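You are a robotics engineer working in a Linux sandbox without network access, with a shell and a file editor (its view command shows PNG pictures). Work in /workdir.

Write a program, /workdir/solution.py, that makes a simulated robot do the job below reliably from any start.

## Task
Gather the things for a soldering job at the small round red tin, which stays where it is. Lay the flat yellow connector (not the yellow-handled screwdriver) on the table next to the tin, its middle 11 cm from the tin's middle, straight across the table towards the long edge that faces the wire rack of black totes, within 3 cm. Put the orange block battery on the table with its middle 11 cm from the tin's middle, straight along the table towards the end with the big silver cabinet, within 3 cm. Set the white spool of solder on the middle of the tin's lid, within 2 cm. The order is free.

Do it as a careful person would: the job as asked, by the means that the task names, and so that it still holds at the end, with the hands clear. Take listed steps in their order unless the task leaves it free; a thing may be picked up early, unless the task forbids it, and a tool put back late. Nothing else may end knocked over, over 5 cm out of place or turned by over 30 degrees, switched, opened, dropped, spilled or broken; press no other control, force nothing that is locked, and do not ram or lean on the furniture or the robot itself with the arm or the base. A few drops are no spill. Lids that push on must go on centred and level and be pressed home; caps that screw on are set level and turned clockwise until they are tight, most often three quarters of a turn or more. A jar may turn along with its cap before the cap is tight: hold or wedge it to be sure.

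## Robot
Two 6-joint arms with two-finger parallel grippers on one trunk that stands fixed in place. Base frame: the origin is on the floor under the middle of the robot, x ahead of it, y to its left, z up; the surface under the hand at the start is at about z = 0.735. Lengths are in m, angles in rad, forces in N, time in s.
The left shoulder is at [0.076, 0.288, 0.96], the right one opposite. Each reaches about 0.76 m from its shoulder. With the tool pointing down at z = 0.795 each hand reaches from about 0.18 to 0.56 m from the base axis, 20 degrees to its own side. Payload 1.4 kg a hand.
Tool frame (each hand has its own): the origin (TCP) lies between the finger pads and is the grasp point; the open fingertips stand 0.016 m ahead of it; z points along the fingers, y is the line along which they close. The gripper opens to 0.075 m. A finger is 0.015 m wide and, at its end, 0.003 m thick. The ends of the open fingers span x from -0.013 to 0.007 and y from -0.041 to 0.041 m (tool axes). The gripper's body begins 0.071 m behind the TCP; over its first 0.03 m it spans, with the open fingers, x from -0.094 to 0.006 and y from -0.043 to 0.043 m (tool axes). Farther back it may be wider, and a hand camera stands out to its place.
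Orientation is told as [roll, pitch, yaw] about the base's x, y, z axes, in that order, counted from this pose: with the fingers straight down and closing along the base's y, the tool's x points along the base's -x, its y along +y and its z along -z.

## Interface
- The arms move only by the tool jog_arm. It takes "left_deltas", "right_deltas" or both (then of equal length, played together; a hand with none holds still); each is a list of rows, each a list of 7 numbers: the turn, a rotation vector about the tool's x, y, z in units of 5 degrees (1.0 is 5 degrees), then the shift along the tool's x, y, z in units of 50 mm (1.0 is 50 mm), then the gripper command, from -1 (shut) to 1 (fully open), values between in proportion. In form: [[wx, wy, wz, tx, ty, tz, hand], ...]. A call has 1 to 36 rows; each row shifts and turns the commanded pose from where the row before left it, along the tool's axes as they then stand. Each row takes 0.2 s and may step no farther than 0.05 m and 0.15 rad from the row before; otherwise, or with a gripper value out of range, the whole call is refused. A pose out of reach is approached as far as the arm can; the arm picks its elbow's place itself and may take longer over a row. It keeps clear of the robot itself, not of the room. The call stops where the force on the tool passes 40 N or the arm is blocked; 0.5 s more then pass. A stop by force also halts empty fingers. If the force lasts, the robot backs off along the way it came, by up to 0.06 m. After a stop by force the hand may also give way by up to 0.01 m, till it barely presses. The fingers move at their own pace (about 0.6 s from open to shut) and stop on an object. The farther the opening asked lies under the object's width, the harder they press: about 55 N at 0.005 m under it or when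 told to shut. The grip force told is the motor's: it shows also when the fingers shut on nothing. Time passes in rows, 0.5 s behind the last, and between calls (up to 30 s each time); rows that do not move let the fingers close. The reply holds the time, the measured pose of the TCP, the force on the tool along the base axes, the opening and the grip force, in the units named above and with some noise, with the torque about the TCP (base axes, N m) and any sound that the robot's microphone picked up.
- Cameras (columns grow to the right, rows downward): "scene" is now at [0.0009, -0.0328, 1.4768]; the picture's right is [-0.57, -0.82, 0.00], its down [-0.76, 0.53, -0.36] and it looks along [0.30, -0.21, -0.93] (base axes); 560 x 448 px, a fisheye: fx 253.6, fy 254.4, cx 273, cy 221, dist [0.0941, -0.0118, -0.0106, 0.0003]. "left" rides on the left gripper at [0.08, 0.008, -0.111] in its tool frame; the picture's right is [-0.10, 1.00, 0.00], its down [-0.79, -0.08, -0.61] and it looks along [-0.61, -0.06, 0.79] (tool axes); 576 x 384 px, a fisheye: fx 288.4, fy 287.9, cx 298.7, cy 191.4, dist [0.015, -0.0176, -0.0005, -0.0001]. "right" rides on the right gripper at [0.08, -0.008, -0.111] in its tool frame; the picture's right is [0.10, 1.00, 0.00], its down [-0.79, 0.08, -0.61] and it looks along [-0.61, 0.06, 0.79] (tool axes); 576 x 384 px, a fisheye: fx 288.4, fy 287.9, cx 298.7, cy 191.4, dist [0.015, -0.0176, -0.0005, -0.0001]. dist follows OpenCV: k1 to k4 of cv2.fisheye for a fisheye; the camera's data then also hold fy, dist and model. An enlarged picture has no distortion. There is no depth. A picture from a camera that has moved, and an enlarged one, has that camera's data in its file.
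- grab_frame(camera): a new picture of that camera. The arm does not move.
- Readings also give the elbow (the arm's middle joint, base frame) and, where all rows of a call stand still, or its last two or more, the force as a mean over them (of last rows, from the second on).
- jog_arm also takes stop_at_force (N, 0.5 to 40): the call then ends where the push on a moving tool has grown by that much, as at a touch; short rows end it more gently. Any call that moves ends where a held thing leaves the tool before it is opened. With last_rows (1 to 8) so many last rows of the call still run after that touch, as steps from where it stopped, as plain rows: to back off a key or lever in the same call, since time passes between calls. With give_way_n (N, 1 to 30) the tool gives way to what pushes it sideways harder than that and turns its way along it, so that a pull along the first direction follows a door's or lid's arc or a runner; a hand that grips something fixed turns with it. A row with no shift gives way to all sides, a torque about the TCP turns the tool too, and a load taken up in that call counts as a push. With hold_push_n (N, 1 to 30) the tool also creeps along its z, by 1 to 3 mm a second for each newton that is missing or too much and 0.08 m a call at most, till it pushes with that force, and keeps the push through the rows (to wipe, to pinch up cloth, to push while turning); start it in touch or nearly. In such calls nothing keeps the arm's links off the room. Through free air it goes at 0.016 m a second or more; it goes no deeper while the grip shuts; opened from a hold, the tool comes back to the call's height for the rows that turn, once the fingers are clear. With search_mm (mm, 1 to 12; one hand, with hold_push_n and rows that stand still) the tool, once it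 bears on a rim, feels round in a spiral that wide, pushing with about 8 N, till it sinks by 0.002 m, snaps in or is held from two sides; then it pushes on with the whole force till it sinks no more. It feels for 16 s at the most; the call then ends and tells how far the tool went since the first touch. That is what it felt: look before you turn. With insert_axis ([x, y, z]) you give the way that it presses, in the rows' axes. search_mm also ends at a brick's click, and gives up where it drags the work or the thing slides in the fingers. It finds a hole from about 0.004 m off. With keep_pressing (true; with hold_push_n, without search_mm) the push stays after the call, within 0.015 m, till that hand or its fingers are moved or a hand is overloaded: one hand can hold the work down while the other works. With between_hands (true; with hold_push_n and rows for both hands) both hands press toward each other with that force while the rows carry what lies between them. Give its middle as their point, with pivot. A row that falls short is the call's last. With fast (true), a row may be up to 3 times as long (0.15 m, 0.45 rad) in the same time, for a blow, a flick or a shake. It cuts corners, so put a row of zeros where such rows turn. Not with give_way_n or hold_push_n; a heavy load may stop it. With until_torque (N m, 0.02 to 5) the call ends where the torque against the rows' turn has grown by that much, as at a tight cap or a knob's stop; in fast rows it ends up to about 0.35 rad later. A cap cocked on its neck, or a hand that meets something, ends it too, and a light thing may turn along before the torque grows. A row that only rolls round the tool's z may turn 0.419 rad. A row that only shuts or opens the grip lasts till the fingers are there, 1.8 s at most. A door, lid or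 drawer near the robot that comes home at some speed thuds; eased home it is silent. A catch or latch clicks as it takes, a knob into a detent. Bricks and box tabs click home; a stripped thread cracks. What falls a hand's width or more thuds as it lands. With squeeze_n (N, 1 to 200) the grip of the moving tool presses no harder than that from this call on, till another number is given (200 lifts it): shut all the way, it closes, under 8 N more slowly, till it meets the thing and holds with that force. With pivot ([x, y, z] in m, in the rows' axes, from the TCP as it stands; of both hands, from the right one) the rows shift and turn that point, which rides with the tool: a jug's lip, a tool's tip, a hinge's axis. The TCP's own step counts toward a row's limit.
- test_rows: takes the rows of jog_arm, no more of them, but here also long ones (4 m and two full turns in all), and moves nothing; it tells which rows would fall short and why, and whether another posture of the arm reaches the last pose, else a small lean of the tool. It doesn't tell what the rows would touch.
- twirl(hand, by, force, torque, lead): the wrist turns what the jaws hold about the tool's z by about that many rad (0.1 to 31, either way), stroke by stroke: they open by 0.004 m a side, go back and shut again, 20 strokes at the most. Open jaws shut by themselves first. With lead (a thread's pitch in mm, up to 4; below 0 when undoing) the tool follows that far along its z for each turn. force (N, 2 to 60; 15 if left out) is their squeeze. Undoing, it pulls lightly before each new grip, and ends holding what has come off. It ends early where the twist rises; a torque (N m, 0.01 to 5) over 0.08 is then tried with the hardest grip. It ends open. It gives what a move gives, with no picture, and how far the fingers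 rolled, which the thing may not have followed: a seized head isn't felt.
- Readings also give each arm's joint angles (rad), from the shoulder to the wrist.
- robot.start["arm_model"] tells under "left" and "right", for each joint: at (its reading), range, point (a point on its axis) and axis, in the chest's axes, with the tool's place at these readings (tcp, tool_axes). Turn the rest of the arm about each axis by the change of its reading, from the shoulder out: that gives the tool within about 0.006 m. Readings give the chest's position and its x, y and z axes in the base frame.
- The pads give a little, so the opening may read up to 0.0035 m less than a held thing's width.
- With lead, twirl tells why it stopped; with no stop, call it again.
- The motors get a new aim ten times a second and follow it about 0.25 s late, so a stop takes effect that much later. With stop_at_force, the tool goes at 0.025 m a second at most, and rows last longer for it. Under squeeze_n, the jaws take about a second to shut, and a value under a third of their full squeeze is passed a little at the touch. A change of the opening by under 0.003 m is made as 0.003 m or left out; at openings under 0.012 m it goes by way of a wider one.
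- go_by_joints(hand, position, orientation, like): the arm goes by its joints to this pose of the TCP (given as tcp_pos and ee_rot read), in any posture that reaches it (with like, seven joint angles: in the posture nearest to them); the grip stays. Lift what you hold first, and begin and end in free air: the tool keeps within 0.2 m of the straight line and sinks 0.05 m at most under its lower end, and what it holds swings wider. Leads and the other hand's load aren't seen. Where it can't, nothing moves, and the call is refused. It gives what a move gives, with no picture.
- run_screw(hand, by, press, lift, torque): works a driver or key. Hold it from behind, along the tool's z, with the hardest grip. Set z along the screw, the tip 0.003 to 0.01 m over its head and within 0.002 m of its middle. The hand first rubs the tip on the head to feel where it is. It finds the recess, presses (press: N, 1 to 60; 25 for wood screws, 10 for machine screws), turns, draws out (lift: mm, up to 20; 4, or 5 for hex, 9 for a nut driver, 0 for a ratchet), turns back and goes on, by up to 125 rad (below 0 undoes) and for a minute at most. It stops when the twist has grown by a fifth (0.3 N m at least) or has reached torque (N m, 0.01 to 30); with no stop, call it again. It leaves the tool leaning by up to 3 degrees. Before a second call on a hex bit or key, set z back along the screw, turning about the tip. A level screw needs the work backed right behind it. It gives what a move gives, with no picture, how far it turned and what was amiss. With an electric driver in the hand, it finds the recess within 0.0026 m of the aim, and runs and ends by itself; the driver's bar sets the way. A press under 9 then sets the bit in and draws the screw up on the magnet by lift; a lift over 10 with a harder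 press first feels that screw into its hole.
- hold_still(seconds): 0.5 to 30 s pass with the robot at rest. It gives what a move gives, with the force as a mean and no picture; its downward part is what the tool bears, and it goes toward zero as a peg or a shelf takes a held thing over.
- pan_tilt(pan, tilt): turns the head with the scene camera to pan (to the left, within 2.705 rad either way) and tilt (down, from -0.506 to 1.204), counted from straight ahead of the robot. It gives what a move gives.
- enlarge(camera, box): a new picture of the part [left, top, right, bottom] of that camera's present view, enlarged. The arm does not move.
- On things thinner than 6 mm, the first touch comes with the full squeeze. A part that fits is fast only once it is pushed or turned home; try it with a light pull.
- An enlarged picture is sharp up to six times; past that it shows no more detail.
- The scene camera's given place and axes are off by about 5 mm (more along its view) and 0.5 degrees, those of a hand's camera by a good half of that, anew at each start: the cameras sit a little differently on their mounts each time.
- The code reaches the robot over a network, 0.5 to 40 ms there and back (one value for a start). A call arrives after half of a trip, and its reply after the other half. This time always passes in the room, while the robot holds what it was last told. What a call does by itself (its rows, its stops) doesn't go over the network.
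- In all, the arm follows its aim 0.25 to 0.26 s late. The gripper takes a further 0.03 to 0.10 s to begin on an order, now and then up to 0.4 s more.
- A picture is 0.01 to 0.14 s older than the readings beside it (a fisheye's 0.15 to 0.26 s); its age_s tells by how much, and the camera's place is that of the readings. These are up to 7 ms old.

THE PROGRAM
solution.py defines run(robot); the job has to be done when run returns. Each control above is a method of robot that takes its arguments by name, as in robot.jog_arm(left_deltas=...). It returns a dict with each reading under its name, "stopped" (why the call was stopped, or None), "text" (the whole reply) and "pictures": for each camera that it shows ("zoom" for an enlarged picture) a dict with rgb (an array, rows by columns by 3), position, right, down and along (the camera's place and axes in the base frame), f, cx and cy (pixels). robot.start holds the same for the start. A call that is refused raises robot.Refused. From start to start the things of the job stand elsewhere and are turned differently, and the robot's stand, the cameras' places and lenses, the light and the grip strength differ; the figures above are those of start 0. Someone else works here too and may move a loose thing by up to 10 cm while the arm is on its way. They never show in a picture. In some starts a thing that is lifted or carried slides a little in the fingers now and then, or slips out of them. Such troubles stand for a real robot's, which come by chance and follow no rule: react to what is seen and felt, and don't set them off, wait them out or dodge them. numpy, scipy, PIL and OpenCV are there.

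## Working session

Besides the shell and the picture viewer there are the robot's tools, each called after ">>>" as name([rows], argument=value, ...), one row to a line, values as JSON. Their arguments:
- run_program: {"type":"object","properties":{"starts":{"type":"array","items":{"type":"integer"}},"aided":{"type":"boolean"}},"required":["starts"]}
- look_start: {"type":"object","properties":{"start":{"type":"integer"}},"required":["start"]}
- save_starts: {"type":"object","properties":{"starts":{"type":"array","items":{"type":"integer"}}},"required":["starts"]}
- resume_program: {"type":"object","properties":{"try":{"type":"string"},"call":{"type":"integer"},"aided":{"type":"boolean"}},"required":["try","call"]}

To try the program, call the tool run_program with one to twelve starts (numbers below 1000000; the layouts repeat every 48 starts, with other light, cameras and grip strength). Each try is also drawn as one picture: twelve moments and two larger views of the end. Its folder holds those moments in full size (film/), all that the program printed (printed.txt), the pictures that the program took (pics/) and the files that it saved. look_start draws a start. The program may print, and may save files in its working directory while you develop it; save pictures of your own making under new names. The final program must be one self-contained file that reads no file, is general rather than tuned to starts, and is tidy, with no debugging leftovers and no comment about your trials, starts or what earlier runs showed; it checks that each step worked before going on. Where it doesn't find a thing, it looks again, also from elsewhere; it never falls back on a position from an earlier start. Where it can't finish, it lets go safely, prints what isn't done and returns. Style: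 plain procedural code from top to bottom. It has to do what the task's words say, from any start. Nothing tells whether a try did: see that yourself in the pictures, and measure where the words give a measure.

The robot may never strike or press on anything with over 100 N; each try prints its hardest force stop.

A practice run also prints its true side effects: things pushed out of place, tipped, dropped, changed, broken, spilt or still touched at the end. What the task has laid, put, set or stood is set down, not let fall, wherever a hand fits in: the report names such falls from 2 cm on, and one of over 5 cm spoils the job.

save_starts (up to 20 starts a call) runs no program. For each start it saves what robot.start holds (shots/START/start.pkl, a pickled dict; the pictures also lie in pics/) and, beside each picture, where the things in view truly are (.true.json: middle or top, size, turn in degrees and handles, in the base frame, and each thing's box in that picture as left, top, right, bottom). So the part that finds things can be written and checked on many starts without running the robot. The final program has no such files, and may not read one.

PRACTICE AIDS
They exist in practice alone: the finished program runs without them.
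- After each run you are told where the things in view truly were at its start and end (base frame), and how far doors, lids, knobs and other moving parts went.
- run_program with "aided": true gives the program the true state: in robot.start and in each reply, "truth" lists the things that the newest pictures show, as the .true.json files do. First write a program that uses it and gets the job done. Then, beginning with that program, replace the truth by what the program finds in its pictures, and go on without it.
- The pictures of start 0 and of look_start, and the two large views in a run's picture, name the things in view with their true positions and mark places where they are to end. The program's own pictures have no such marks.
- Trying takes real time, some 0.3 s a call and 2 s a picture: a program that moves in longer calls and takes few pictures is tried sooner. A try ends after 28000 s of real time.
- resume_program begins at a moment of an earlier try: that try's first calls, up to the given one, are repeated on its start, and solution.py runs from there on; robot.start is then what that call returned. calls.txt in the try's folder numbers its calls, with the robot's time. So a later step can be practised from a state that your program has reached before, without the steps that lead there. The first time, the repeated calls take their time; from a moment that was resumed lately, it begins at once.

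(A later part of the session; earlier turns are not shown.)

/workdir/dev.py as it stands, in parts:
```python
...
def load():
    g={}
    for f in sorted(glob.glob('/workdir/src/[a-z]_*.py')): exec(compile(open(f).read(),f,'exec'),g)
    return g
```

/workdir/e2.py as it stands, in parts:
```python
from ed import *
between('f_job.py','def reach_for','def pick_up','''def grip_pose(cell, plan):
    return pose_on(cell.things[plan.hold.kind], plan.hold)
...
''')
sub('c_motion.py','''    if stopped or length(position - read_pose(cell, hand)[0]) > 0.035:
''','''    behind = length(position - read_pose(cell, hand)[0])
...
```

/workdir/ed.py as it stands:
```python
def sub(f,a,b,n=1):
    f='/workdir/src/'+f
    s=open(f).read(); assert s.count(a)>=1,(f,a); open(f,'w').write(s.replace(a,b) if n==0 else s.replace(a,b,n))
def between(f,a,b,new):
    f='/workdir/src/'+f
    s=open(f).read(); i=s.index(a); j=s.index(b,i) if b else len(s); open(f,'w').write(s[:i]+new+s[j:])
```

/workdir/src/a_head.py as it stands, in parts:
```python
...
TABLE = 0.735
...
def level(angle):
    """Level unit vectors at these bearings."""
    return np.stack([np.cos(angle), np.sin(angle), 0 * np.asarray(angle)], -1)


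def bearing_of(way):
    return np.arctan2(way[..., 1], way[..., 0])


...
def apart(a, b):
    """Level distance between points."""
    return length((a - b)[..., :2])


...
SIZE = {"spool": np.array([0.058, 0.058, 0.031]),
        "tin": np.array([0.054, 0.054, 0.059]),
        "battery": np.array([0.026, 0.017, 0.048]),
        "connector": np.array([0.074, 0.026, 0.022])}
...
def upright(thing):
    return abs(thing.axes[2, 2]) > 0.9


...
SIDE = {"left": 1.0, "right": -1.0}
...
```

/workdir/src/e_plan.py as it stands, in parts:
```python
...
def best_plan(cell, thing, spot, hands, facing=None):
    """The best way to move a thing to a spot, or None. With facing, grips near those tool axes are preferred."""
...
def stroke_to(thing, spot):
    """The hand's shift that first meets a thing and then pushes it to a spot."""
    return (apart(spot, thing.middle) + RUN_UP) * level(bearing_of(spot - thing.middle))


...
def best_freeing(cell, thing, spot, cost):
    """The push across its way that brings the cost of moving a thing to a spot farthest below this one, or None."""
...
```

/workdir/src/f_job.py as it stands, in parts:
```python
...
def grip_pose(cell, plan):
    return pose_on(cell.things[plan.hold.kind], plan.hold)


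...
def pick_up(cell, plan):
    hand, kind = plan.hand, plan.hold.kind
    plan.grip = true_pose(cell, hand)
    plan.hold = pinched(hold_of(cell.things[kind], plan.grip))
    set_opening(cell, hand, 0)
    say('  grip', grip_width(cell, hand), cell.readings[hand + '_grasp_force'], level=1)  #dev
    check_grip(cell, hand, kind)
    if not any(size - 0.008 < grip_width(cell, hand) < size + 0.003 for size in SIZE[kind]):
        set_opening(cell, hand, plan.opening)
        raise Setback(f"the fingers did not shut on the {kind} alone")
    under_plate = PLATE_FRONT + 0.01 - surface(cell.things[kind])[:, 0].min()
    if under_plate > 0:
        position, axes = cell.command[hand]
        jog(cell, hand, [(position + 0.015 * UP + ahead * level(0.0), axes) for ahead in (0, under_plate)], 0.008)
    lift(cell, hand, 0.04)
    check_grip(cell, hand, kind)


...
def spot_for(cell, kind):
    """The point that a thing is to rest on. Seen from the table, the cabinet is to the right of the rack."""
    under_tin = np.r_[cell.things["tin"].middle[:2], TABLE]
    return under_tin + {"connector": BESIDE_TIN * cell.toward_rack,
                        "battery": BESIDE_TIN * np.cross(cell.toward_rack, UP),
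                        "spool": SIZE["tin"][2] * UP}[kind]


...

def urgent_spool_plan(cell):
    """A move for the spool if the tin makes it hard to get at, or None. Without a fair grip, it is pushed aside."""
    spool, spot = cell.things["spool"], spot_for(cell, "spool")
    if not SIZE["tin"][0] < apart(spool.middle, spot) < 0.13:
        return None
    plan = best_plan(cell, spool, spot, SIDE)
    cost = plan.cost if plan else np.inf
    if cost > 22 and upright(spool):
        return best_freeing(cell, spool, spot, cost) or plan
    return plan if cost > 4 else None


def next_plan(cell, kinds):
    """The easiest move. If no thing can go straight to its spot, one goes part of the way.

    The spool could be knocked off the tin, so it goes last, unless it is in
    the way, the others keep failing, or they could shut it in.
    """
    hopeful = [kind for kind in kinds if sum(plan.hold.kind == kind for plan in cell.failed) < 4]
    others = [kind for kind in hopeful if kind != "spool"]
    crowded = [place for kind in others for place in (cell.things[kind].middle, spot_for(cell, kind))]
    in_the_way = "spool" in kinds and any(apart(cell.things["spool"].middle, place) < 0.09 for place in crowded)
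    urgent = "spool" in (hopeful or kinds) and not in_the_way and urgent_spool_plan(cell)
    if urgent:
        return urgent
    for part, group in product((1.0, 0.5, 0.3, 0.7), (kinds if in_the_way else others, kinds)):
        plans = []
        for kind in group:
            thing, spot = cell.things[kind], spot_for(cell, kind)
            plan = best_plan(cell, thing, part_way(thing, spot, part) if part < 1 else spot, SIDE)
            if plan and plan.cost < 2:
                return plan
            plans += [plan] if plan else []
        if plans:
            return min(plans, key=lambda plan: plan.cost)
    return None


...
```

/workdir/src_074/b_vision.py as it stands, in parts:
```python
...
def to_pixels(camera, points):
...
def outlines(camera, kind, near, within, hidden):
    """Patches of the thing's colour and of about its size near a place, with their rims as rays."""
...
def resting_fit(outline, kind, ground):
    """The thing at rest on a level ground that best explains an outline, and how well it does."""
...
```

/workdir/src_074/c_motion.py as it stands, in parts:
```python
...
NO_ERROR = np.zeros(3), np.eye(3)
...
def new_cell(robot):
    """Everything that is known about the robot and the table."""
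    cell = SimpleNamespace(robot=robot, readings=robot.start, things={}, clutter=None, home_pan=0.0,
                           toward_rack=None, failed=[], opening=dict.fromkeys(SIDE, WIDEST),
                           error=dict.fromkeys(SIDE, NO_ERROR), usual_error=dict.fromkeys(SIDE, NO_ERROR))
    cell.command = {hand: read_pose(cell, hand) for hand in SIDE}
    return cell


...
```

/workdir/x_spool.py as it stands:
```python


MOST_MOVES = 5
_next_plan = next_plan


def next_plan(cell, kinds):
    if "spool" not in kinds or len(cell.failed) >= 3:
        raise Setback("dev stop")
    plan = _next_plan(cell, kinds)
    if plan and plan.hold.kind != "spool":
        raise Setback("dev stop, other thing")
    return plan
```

View /workdir/runs/077_start564/film.png

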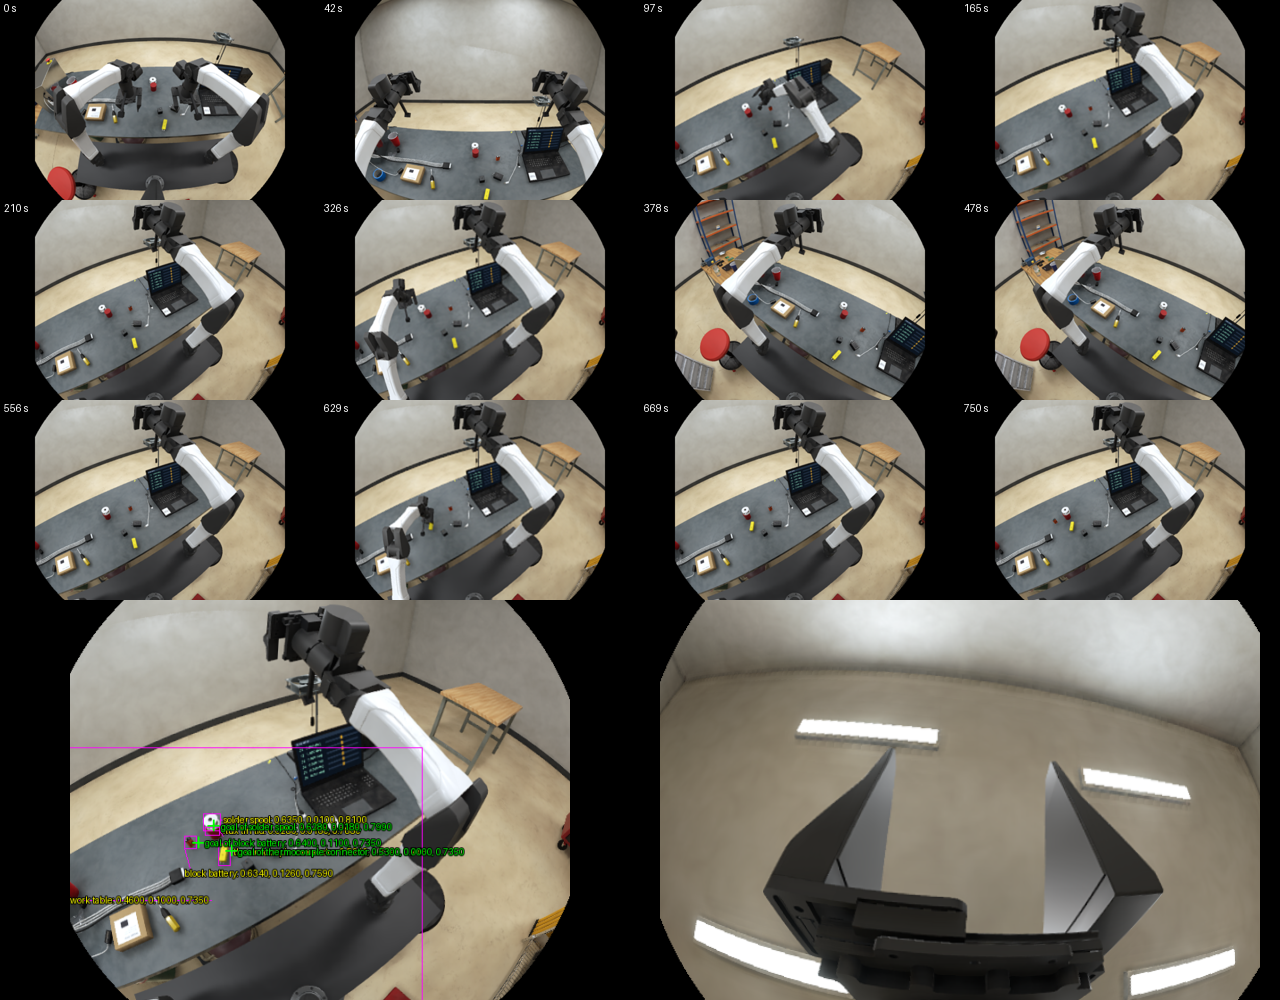

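```bash
cd /workdir && cat chk.py | head -50; ls runs/077_start564/pics | head -50 | tr '\n' ' '; sed -n 1,140p src/d_survey.py
```

```text
# first and last head picture of a try from the same pose, and what changed between them
import sys,glob,os,json,cv2,numpy as np
def num(f): return int(os.path.basename(f).split('_')[0])
tiles=[]
for run in sorted(sum([glob.glob(f'runs/{a}*') for a in sys.argv[1:]],[])):
    F=sorted(glob.glob(run+'/pics/*_scene.png'),key=num)
    if len(F)<3: continue
    C=[json.load(open(f[:-4]+'.json')) for f in F]
    same=[i for i,c in enumerate(C) if np.abs(np.array(c['along'])-C[-1]['along']).max()<0.004 and i>1]
    a,b=cv2.imread(F[same[0]]),cv2.imread(F[-1])
    import dev; G=dev.load(); ims=[]
    for im,c in((a,C[same[0]]),(b,C[-1])):
        c={k:(np.array(v) if isinstance(v,list) else v) for k,v in c.items()}; c['rgb']=im
        ims.append(G['top_view']([c],np.array([0.45,0.1,.735]),-np.pi/2,0.0022,460)['rgb'].astype(np.float32))
    ims[1]*=ims[0].mean()/ims[1].mean()
    A,B=[cv2.GaussianBlur(i,(0,0),1.2) for i in ims]
    d=np.abs(np.log(A+25)-np.log(B+25)).max(-1)>0.16
    o=ims[1].clip(0,255).astype(np.uint8)
    cv2.drawContours(o,cv2.findContours(cv2.dilate(d.astype(np.uint8),np.ones((5,5))),cv2.RETR_EXTERNAL,cv2.CHAIN_APPROX_NONE)[0],-1,(255,0,255),1)
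    cv2.putText(o,run[5:],(5,20),0,.6,(0,255,255),2); tiles.append(o)
o=np.zeros((460*((len(tiles)+3)//4),460*4,3),np.uint8)
for k,im in enumerate(tiles): o[k//4*460:k//4*460+460,k%4*460:k%4*460+460]=im
cv2.imwrite('pics/a.jpg',o,[1,92])
000_left.json 000_left.png 000_right.json 000_right.png 000_scene.json 000_scene.png 016_scene.json 016_scene.png 017_zoom.json 017_zoom.png 019_scene.json 019_scene.png 021_scene.json 021_scene.png 023_scene.json 023_scene.png 025_scene.json 025_scene.png 026_zoom.json 026_zoom.png 027_zoom.json 027_zoom.png 028_zoom.json 028_zoom.png 029_zoom.json 029_zoom.png 030_zoom.json 030_zoom.png 032_zoom.json 032_zoom.png 033_zoom.json 033_zoom.png 034_zoom.json 034_zoom.png 036_scene.json 036_scene.png 037_zoom.json 037_zoom.png 038_zoom.json 038_zoom.png 039_zoom.json 039_zoom.png 040_zoom.json 040_zoom.png 042_scene.json 042_scene.png 043_zoom.json 043_zoom.png 044_zoom.json 044_zoom.png 

# ------------------------------------------------------- finding the things

HEAD_TILT = 0.85
STEREO_PAN = 1.2
VOXEL, GRID, TALLEST = 0.005, 260, 0.27


def head_view(cell, pan, tilt=HEAD_TILT):
    cell.readings = cell.robot.pan_tilt(pan=float(np.clip(pan, -2.7, 2.7)), tilt=tilt)
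    return cell.robot.grab_frame(camera="scene")["pictures"]["scene"]


def ridden(camera, pose, other):
    """A hand's camera after the hand has gone from one pose to another."""
    return moved_camera(camera, other[0] - pose[0], other[1] @ pose[1].T, pose[0])


def hand_camera(cell, hand):
    """The hand's camera as it truly stands now, with its picture from the start."""
    return ridden(cell.robot.start["pictures"][hand], read_pose(cell, hand, cell.robot.start), true_pose(cell, hand))


def truly_placed(cell, name, picture):
    return picture if name == "scene" else ridden(picture, read_pose(cell, name), true_pose(cell, name))


def enlarged(cell, name, camera, point, radius):
    """A new picture of what lies within a radius of a point."""
    size = np.array(camera["rgb"].shape[1::-1])
    half = np.clip(camera["f"] * radius / length(point - camera["position"]), 46, 150)
    middle = np.clip(to_pixels(camera, point), half, size - half)
    box = [int(edge) for edge in (*(middle - half), *(middle + half))]
    return truly_placed(cell, name, cell.robot.enlarge(camera=name, box=box)["pictures"]["zoom"])


def behind_plate(camera):
    (middle, size), steps = PLATE, np.linspace(-0.5, 0.5, 30)
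    return silhouette(camera, [middle + size * np.array(list(product(steps, steps, (-0.5, 0.5))))])


def behind_arms(cell, camera):
    parts = [corners(size) + middle for middle, size in BODY[1:]]
    for hand in SIDE:
        pose = true_pose(cell, hand)
        fingers = [carried(pose, finger_points(grip_width(cell, hand), side)) for side in (1, -1)]
        if length(camera["position"] - pose[0]) < 0.16:
            rail = carried(pose, corners([0.1, 0.09, 0.01]) + [-0.044, 0, -0.073])
            parts += fingers + [rail]
        else:
            links = np.r_[[SHOULDER[hand]], pose_for(hand, joints_at(cell, hand, pose))[2]]
            ball = block([0.08] * 3, 0.04)
            parts += [np.r_[start + ball, end + ball] for start, end in zip(links, links[1:])]
            parts.append(np.concatenate(fingers + [carried(pose, hand_points(hand))]))
    return grown(silhouette(camera, parts), int(0.014 * camera["f"]))


def behind_robot(cell, camera):
    """Mask of the pixels that the robot may cover."""
    return behind_arms(cell, camera) | grown(behind_plate(camera), int(0.014 * camera["f"]))


def behind_others(cell, camera, kind, place):
    """Mask of the pixels where the plate, another thing or the clutter may hide this place."""
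    eye = camera["position"]
    parts = [part for thing in cell.things.values() for part in shape_of(thing)
             if thing.kind != kind and length(thing.middle - eye) < length(place - eye)]
    if cell.clutter:
        tops = cell.clutter.tops
        tops = tops[(apart(tops, eye) < apart(place, eye) - 0.02) & (apart(tops, place) < 0.2)]
        parts += [corners([VOXEL, VOXEL, top[2] - TABLE]) + top - (top[2] - TABLE) / 2 * UP for top in tops]
    return snapped(camera, behind_plate(camera)) | grown(silhouette(camera, parts), int(0.003 * camera["f"]))


def hints(cell, view, kind):
    """Places within reach where a view shows a patch of the thing's colour, the likeliest first."""
    top = top_view([view], np.array([0.3, 0.0, TABLE]), 0.0, 0.0025, 800)
    reachable = np.minimum(*(apart(top["spots"], place) for place in SHOULDER.values())) < 0.9
    free = top["seen"] & reachable & ~grown(behind_robot(cell, top), -3)
    expected = np.prod(np.sort(SIZE[kind])[1:]) / 0.0025 ** 2
    masks = colour_masks(top["rgb"] * free[..., None], kind)
    likeness, found, places = np.mean(masks, axis=0), [], []
    for mask in masks:
        for patch in patches(grown(grown(mask, -1), 1), 0.06 * expected):
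            standing_out = likeness[patch].mean() - likeness[grown(patch, 6) & ~grown(patch, 2)].mean()
            found.append((0.15 * abs(np.log(patch.sum() / expected)) - standing_out, tuple(middle_pixel(patch))))
    for _, pixel in sorted(found):
        place = at_height(top["position"], to_rays(top, pixel), TABLE + 0.02)
        if all(apart(place, other) > 0.04 for other in places):
            places.append(place)
    return places[:12]


def find(cell, name, view, kind):
    """Look for a thing in a view, first where it was last. Tells whether it was found."""
    if kind == "tin" and "spool" in cell.things and cell.things["spool"].middle[2] > TABLE + SIZE["tin"][2]:
        return True  # The spool rests on it and hides it.
    last = [cell.things[kind].middle] if kind in cell.things else []
    best, best_score = None, 0.58
    for place in last + hints(cell, view, kind):
        if best_score > 0.8 or not in_view(view, place):
            continue
        close = enlarged(cell, name, view, place, 0.1)
        hidden = behind_arms(cell, close) | behind_others(cell, close, kind, place)
        for outline in outlines(close, kind, place, 0.08, hidden):
            fits = [resting_fit(outline, kind, TABLE)]
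            if kind == "spool" and "tin" in cell.things:
                score, thing = resting_fit(outline, kind, TABLE + SIZE["tin"][2])
                if thing and apart(thing.middle, cell.things["tin"].middle) < 0.035:
                    fits.append((score, thing))
            for score, thing in fits:
                if kind == "spool" and score > 0.3:
                    score = max([score] + [match(edges, thing) for edges in edge_outlines(close, thing, hidden)])
                if score > best_score:
                    best, best_score = thing, score
    say('find', name, kind, best and describe(cell, best), round(best_score, 2), level=1 if best else 0)  #dev
    if best:
        cell.things[kind] = best
    return best is not None


def search_by_hand(cell, kinds):
    """Look round with the hands, also under the plate. Their readings are off, so the nearest sight counts."""
    sights = []
    for hand, turn in product(SIDE, (-1.85, 1.85)):
        inward = -SIDE[hand] * INWARD
        pose = SHOULDER[hand] + 0.3 * level(inward) + 0.02 * UP, tool_axes(inward + turn, -15 * DEGREE)
        travel(cell, hand, way_in(cell, hand, pose))
        if "tin" in cell.things:
            correct_hand(cell, hand, ["tin"], 1)
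        view = truly_placed(cell, hand, cell.robot.grab_frame(camera=hand)["pictures"][hand])
        sights += [(cell.things.pop(kind), view["position"]) for kind in kinds if find(cell, hand, view, kind)]
        park(cell, hand)
    for thing, _ in sorted(sights, key=lambda sight: -apart(sight[0].middle, sight[1])):
        cell.things[thing.kind] = thing


def survey(cell, kinds):
    """Find these things with the head from several sides, then with the hands. Tells which are missing."""
```

```bash
cd /workdir && cat dev.py | head -30; cat > t106.py <<'EOF'
import dev, numpy as np, glob, json, os, sys, cv2
G=dev.load(); globals().update(G)
def num(f): return int(os.path.basename(f).split('_')[0])
for run in sys.argv[1:]:
    print(run); last={}
    for f in sorted(glob.glob(f'runs/{run}/pics/*_zoom.png'),key=num):
        c=json.load(open(f[:-4]+'.json')); c={k:(np.array(v) if isinstance(v,list) else v) for k,v in c.items()}
        if c['position'][2]<1.3: continue
        c['rgb']=cv2.imread(f)[...,::-1].copy()
        for kind,place in (('tin',np.array([.635,.008,.765])),('spool',np.array([.725,.03,.75]))):
            px=to_pixels(c,place); s=np.array(c['rgb'].shape[1::-1])
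            if np.abs(px/s-.5).max()>.17: continue
            fits=[resting_fit(o,kind,TABLE) for o in outlines(c,kind,place,0.06,np.zeros(c['rgb'].shape[:2],bool))]
            fits=[x for x in fits if x[1] is not None and x[0]>.8]
            if fits:
                sc,t=max(fits,key=lambda x:x[0])
                if kind not in last or apart(last[kind],t.middle)>.002: print('  ',num(f),kind,np.round(t.middle[:2]*1000),round(sc,2)); last[kind]=t.middle
EOF
timeout 500 python t106.py 077_start564 077_start516 077_start420
```

```text
import glob
def load():
    g={}
    for f in sorted(glob.glob('/workdir/src/[a-z]_*.py')): exec(compile(open(f).read(),f,'exec'),g)
    return g
077_start564
   17 tin [638.   8.] 0.97
   17 spool [726.  12.] 1.0
   29 tin [647.  10.] 0.98
   29 spool [735.  15.] 1.0
   37 spool [721.   7.] 1.0
   97 spool [738.  46.] 1.0
   103 spool [724.  38.] 1.0
   125 spool [738.  46.] 1.0
   131 spool [724.  38.] 1.0
   177 spool [743.  53.] 1.0
   178 tin [641.  18.] 0.93
   183 spool [729.  45.] 1.0
   204 spool [743.  53.] 1.0
   210 spool [729.  45.] 1.0
   231 spool [743.  53.] 1.0
   237 spool [729.  45.] 1.0
   282 spool [743.  55.] 1.0
   283 tin [635.  28.] 0.95
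077_start516
   18 tin [644. -14.] 0.96
   18 spool [731. -10.] 0.99
   29 tin [652. -11.] 0.99
   29 spool [741.  -7.] 1.0
   84 spool [744.  27.] 1.0
   195 spool [745.  30.] 1.0
   196 tin [650.  -7.] 0.92
   257 spool [745.  32.] 1.0
   303 spool [748.  24.] 1.0
   304 tin [648.  -3.] 0.93
   355 spool [749.  35.] 1.0
   356 tin [644.   5.] 0.98
   408 spool [749.  42.] 1.0
   409 tin [642.   9.] 0.99
   488 spool [751.  34.] 1.0
   489 tin [641.  11.] 0.98
   538 spool [754.  43.] 1.0
077_start420
   17 tin [643.   6.] 0.95
   17 spool [730.  12.] 0.99
   28 tin [645.   2.] 0.97
   28 spool [733.   7.] 1.0
   36 spool [724.  16.] 0.91
   85 spool [720.  35.] 1.0
   91 spool [712.  43.] 0.9
```

```bash
cd /workdir && python chk.py 077 && grep -n "go_by_joints" runs/077_start516/calls.txt | cut -d: -f2 | cut -d' ' -f1 | tr '\n' ' '
```

```text
5 10 68 117 169 216 271 321 372 399 450 499 566 634 705 774 845 
```

```bash
cd /workdir && python - <<'EOF'
from ed import *
sub('c_motion.py','toward_rack=None, failed=[], opening=','toward_rack=None, failed=[], pushed=False, opening=')
sub('f_job.py','''    hand, kind = plan.hand, plan.hold.kind
    (position, axes), stroke = grip_pose(cell, plan), stroke_to(cell.things[kind], plan.spot)
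''','''    hand, kind, cell.pushed = plan.hand, plan.hold.kind, True
    (position, axes), stroke = grip_pose(cell, plan), stroke_to(cell.things[kind], plan.spot)
''')
between('f_job.py','def urgent_spool_plan','def next_plan','''def far_plan(cell, thing, spot):
    """A plan in case the head camera sees the things a little too far off. The hand's camera will tell if it does."""
    cell.error = dict.fromkeys(SIDE, (0.012 * level(bearing_of(thing.middle)), np.eye(3)))
    plan = best_plan(cell, thing, spot, SIDE)
    cell.error = dict.fromkeys(SIDE, NO_ERROR)
    return plan


def urgent_spool_plan(cell):
    """A move for the spool if the tin makes it hard to get at, or None.

    Without a fair grip it is pushed aside, but only once, as the hand could not push it on without touching the tin.
    """
    spool, spot = cell.things["spool"], spot_for(cell, "spool")
    if not SIZE["tin"][0] < apart(spool.middle, spot) < 0.13:
        return None
    plan = best_plan(cell, spool, spot, SIDE)
    cost = plan.cost if plan else np.inf
    if cell.pushed:
        return plan or far_plan(cell, spool, spot)
    if cost > 22 and upright(spool):
        return best_freeing(cell, spool, spot, cost) or plan
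    return plan if cost > 4 else None


''')
EOF
cat > t107.py <<'EOF'
import dev, numpy as np, pickle, time
from types import SimpleNamespace
G=dev.load(); globals().update(G)
d=pickle.load(open('runs/035_start132/cell.pkl','rb'))
for tin,sp in (((.652,-.011),(.744,.027)),((.647,.010),(.738,.046)),((.638,.002),(.724,.038))):
    cell=SimpleNamespace(**pickle.loads(pickle.dumps(d))); cell.failed=[]; cell.pushed=True
    off=np.r_[tin,0]-cell.things['tin'].middle*[1,1,0]; cell.clutter.corner=cell.clutter.corner+off
    for t in cell.things.values(): t.middle=t.middle+off
    th=cell.things['spool']; th.middle[:2]=sp
    cell.error={h:NO_ERROR for h in SIDE}; cell.usual_error=dict(cell.error)
    p=best_plan(cell,th,spot_for(cell,'spool'),SIDE); q=far_plan(cell,th,spot_for(cell,'spool'))
    print(tin,sp,p and p.cost,q and q.cost)
EOF
python t107.py; python build.py dev x_spool.py
```

```text
(0.652, -0.011) (0.744, 0.027) None 16.057753632374766
(0.647, 0.01) (0.738, 0.046) 18.901640774498986 10.78162639920001
(0.638, 0.002) (0.724, 0.038) 12.106376306848796 9.297308292769705
1981 lines
```

View /workdir/pics/a.jpg

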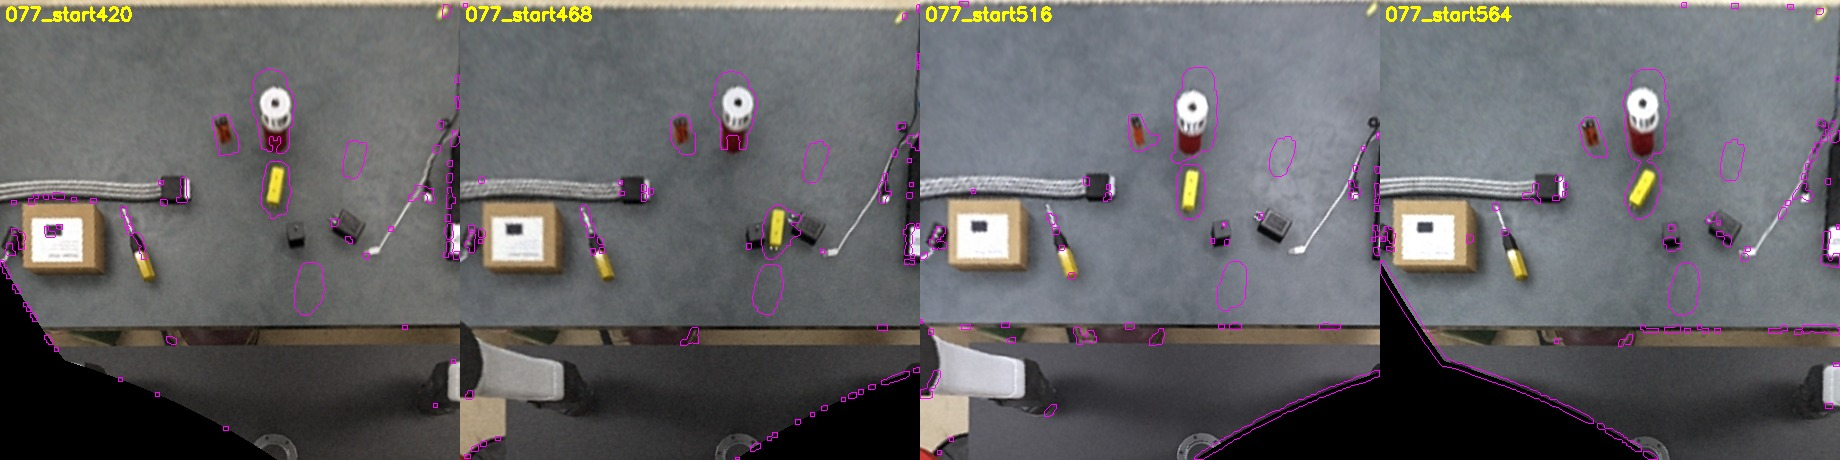

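>>> run_program(starts=[516,564], aided=true)

```text
start 516: the program ran to its end; ended at 250 s after 161 calls; force stops 0; side effects: none; picture: runs/078_start516/film.png
truly, at the start (base frame, m): thermocouple connector middle [0.312, -0.072, 0.746], turned 76.0 degrees; work table top [0.46, 0.1, 0.735], turned 90.0 degrees; block battery middle [0.593, -0.176, 0.759], turned 103.0 degrees; solder spool middle [0.727, 0.005, 0.75], turned -162.0 degrees; flux tin lid middle [0.64, 0.0, 0.788], turned 90.0 degrees; power adapter middle [0.445, -0.152, 0.749], turned -120.0 degrees; usb plug middle [0.392, -0.211, 0.738], turned 100.0 degrees; stepper motor middle [0.42, -0.045, 0.764], turned 100.0 degrees; screwdriver middle [0.411, 0.302, 0.747], turned 20.0 degrees; motor connector middle [0.525, 0.214, 0.745], turned 90.0 degrees; data plug middle [0.524, -0.335, 0.739], turned 90.0 degrees; carton lid middle [0.426, 0.452, 0.77], turned to -0.0 degrees (shut 0.0, open 150.0); small carton middle [0.412, 0.452, 0.753], turned 90.0 degrees; flux tin middle [0.64, 0.0, 0.763], turned 90.0 degrees; usb cable middle [0.59, -0.425, 0.737]; rubber grommet middle [0.671, -0.375, 0.738], turned 90.0 degrees
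truly, at the end (base frame, m): thermocouple connector middle [0.312, -0.072, 0.746], turned 76.0 degrees; work table top [0.46, 0.1, 0.735], turned 90.0 degrees; block battery middle [0.593, -0.176, 0.759], turned 103.0 degrees; solder spool middle [0.649, -0.007, 0.81], turned -170.0 degrees; flux tin lid middle [0.64, 0.0, 0.788], turned 90.0 degrees
truly, parts that move: carton lid turns from 0 (shut) to 150 (open) degrees: -0 at the start, -0 to -0 on the way, -0 at the end
Stopped: dev stop.
Not done: connector, battery.

start 564: the program ran to its end; ended at 272 s after 171 calls; force stops 0; side effects: none; picture: runs/078_start564/film.png
truly, at the start (base frame, m): thermocouple connector middle [0.312, -0.072, 0.746], turned 76.0 degrees; work table top [0.46, 0.1, 0.735], turned 90.0 degrees; block battery middle [0.593, -0.176, 0.759], turned 103.0 degrees; solder spool middle [0.727, 0.005, 0.75], turned -162.0 degrees; flux tin lid middle [0.64, 0.0, 0.788], turned 90.0 degrees; usb plug middle [0.392, -0.211, 0.738], turned 100.0 degrees; screwdriver middle [0.411, 0.302, 0.747], turned 20.0 degrees; power adapter middle [0.445, -0.152, 0.749], turned -120.0 degrees; stepper motor middle [0.42, -0.045, 0.764], turned 100.0 degrees; motor connector middle [0.525, 0.214, 0.745], turned 90.0 degrees; data plug middle [0.524, -0.335, 0.739], turned 90.0 degrees; carton lid middle [0.426, 0.452, 0.77], turned to -0.0 degrees (shut 0.0, open 150.0); flux tin middle [0.64, 0.0, 0.763], turned 90.0 degrees; small carton middle [0.412, 0.452, 0.753], turned 90.0 degrees
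truly, at the end (base frame, m): thermocouple connector middle [0.312, -0.072, 0.746], turned 76.0 degrees; work table top [0.46, 0.1, 0.735], turned 90.0 degrees; block battery middle [0.593, -0.176, 0.759], turned 103.0 degrees; solder spool middle [0.735, 0.031, 0.75], turned -172.0 degrees; flux tin lid middle [0.64, 0.0, 0.788], turned 90.0 degrees
truly, parts that move: carton lid turns from 0 (shut) to 150 (open) degrees: -0 at the start, -0 to -0 on the way, -0 at the end
Setback: there is no room for the hand at the spool.
Setback: there is no room for the hand at the spool.
Setback: there is no room for the hand at the spool.
Stopped: dev stop.
Not done: connector, battery, spool.
```

```bash
cd /workdir && python - <<'EOF'
from ed import *
sub('f_job.py','''    hand, kind, cell.pushed = plan.hand, plan.hold.kind, True
    (position, axes), stroke = grip_pose(cell, plan), stroke_to(cell.things[kind], plan.spot)
''','''    hand, kind = plan.hand, plan.hold.kind
    (position, axes), stroke = grip_pose(cell, plan), stroke_to(cell.things[kind], plan.spot)
    cell.pushed = True
''')
EOF
python build.py final && python unused.py && cp solution.py final_079.py && cp -r src src_079 && sed -n '/^def push_aside/,/^def put_down/p;/^def far_plan/,/^def get_bearings/p' solution.py; grep -n "say(\|#dev\|truth\|open(" solution.py
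```

```text
1799 lines
unused ['run']
undefined set()
long []
[]
def push_aside(cell, plan):
    """Lower a fingertip beside a thing, push it to its spot, and draw back from it."""
    hand, kind = plan.hand, plan.hold.kind
    (position, axes), stroke = grip_pose(cell, plan), stroke_to(cell.things[kind], plan.spot)
    cell.pushed = True
    ease(cell, hand, raised(cell, hand, (position, axes), 0.012), 0.004)
    for part in 0, 0.25, 0.5, 0.75, 1, 0:
        ease(cell, hand, (position + part * stroke, axes), 0.003)
    cell.things[kind].middle[:2] = plan.spot[:2]


def put_down(cell, plan):
def far_plan(cell, thing, spot):
    """A plan in case the head camera sees the things a little too far off. The hand's camera will tell if it does."""
    cell.error = dict.fromkeys(SIDE, (0.012 * level(bearing_of(thing.middle)), np.eye(3)))
    plan = best_plan(cell, thing, spot, SIDE)
    cell.error = dict.fromkeys(SIDE, NO_ERROR)
    return plan


def urgent_spool_plan(cell):
    """A move for the spool if the tin makes it hard to get at, or None.

    Without a fair grip it is pushed aside, but only once, as the hand could not push it on without touching the tin.
    """
    spool, spot = cell.things["spool"], spot_for(cell, "spool")
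    if not SIZE["tin"][0] < apart(spool.middle, spot) < 0.13:
        return None
    plan = best_plan(cell, spool, spot, SIDE)
    cost = plan.cost if plan else np.inf
    if cell.pushed:
        return plan or far_plan(cell, spool, spot)
    if cost > 22 and upright(spool):
        return best_freeing(cell, spool, spot, cost) or plan
    return plan if cost > 4 else None


def next_plan(cell, kinds):
    """The easiest move. If no thing can go straight to its spot, one goes part of the way.

    The spool could be knocked off the tin, so it goes last, unless it is in
    the way, the others keep failing, or they could shut it in.
    """
    hopeful = [kind for kind in kinds if sum(plan.hold.kind == kind for plan in cell.failed) < 4]
    others = [kind for kind in hopeful if kind != "spool"]
    crowded = [place for kind in others for place in (cell.things[kind].middle, spot_for(cell, kind))]
    in_the_way = "spool" in kinds and any(apart(cell.things["spool"].middle, place) < 0.09 for place in crowded)
    urgent = "spool" in (hopeful or kinds) and not in_the_way and urgent_spool_plan(cell)
    if urgent:
        return urgent
    for part, group in product((1.0, 0.5, 0.3, 0.7), (kinds if in_the_way else others, kinds)):
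        plans = []
        for kind in group:
            thing, spot = cell.things[kind], spot_for(cell, kind)
            plan = best_plan(cell, thing, part_way(thing, spot, part) if part < 1 else spot, SIDE)
            if plan and plan.cost < 2:
                return plan
            plans += [plan] if plan else []
        if plans:
            return min(plans, key=lambda plan: plan.cost)
    return None


def get_bearings(cell):
```

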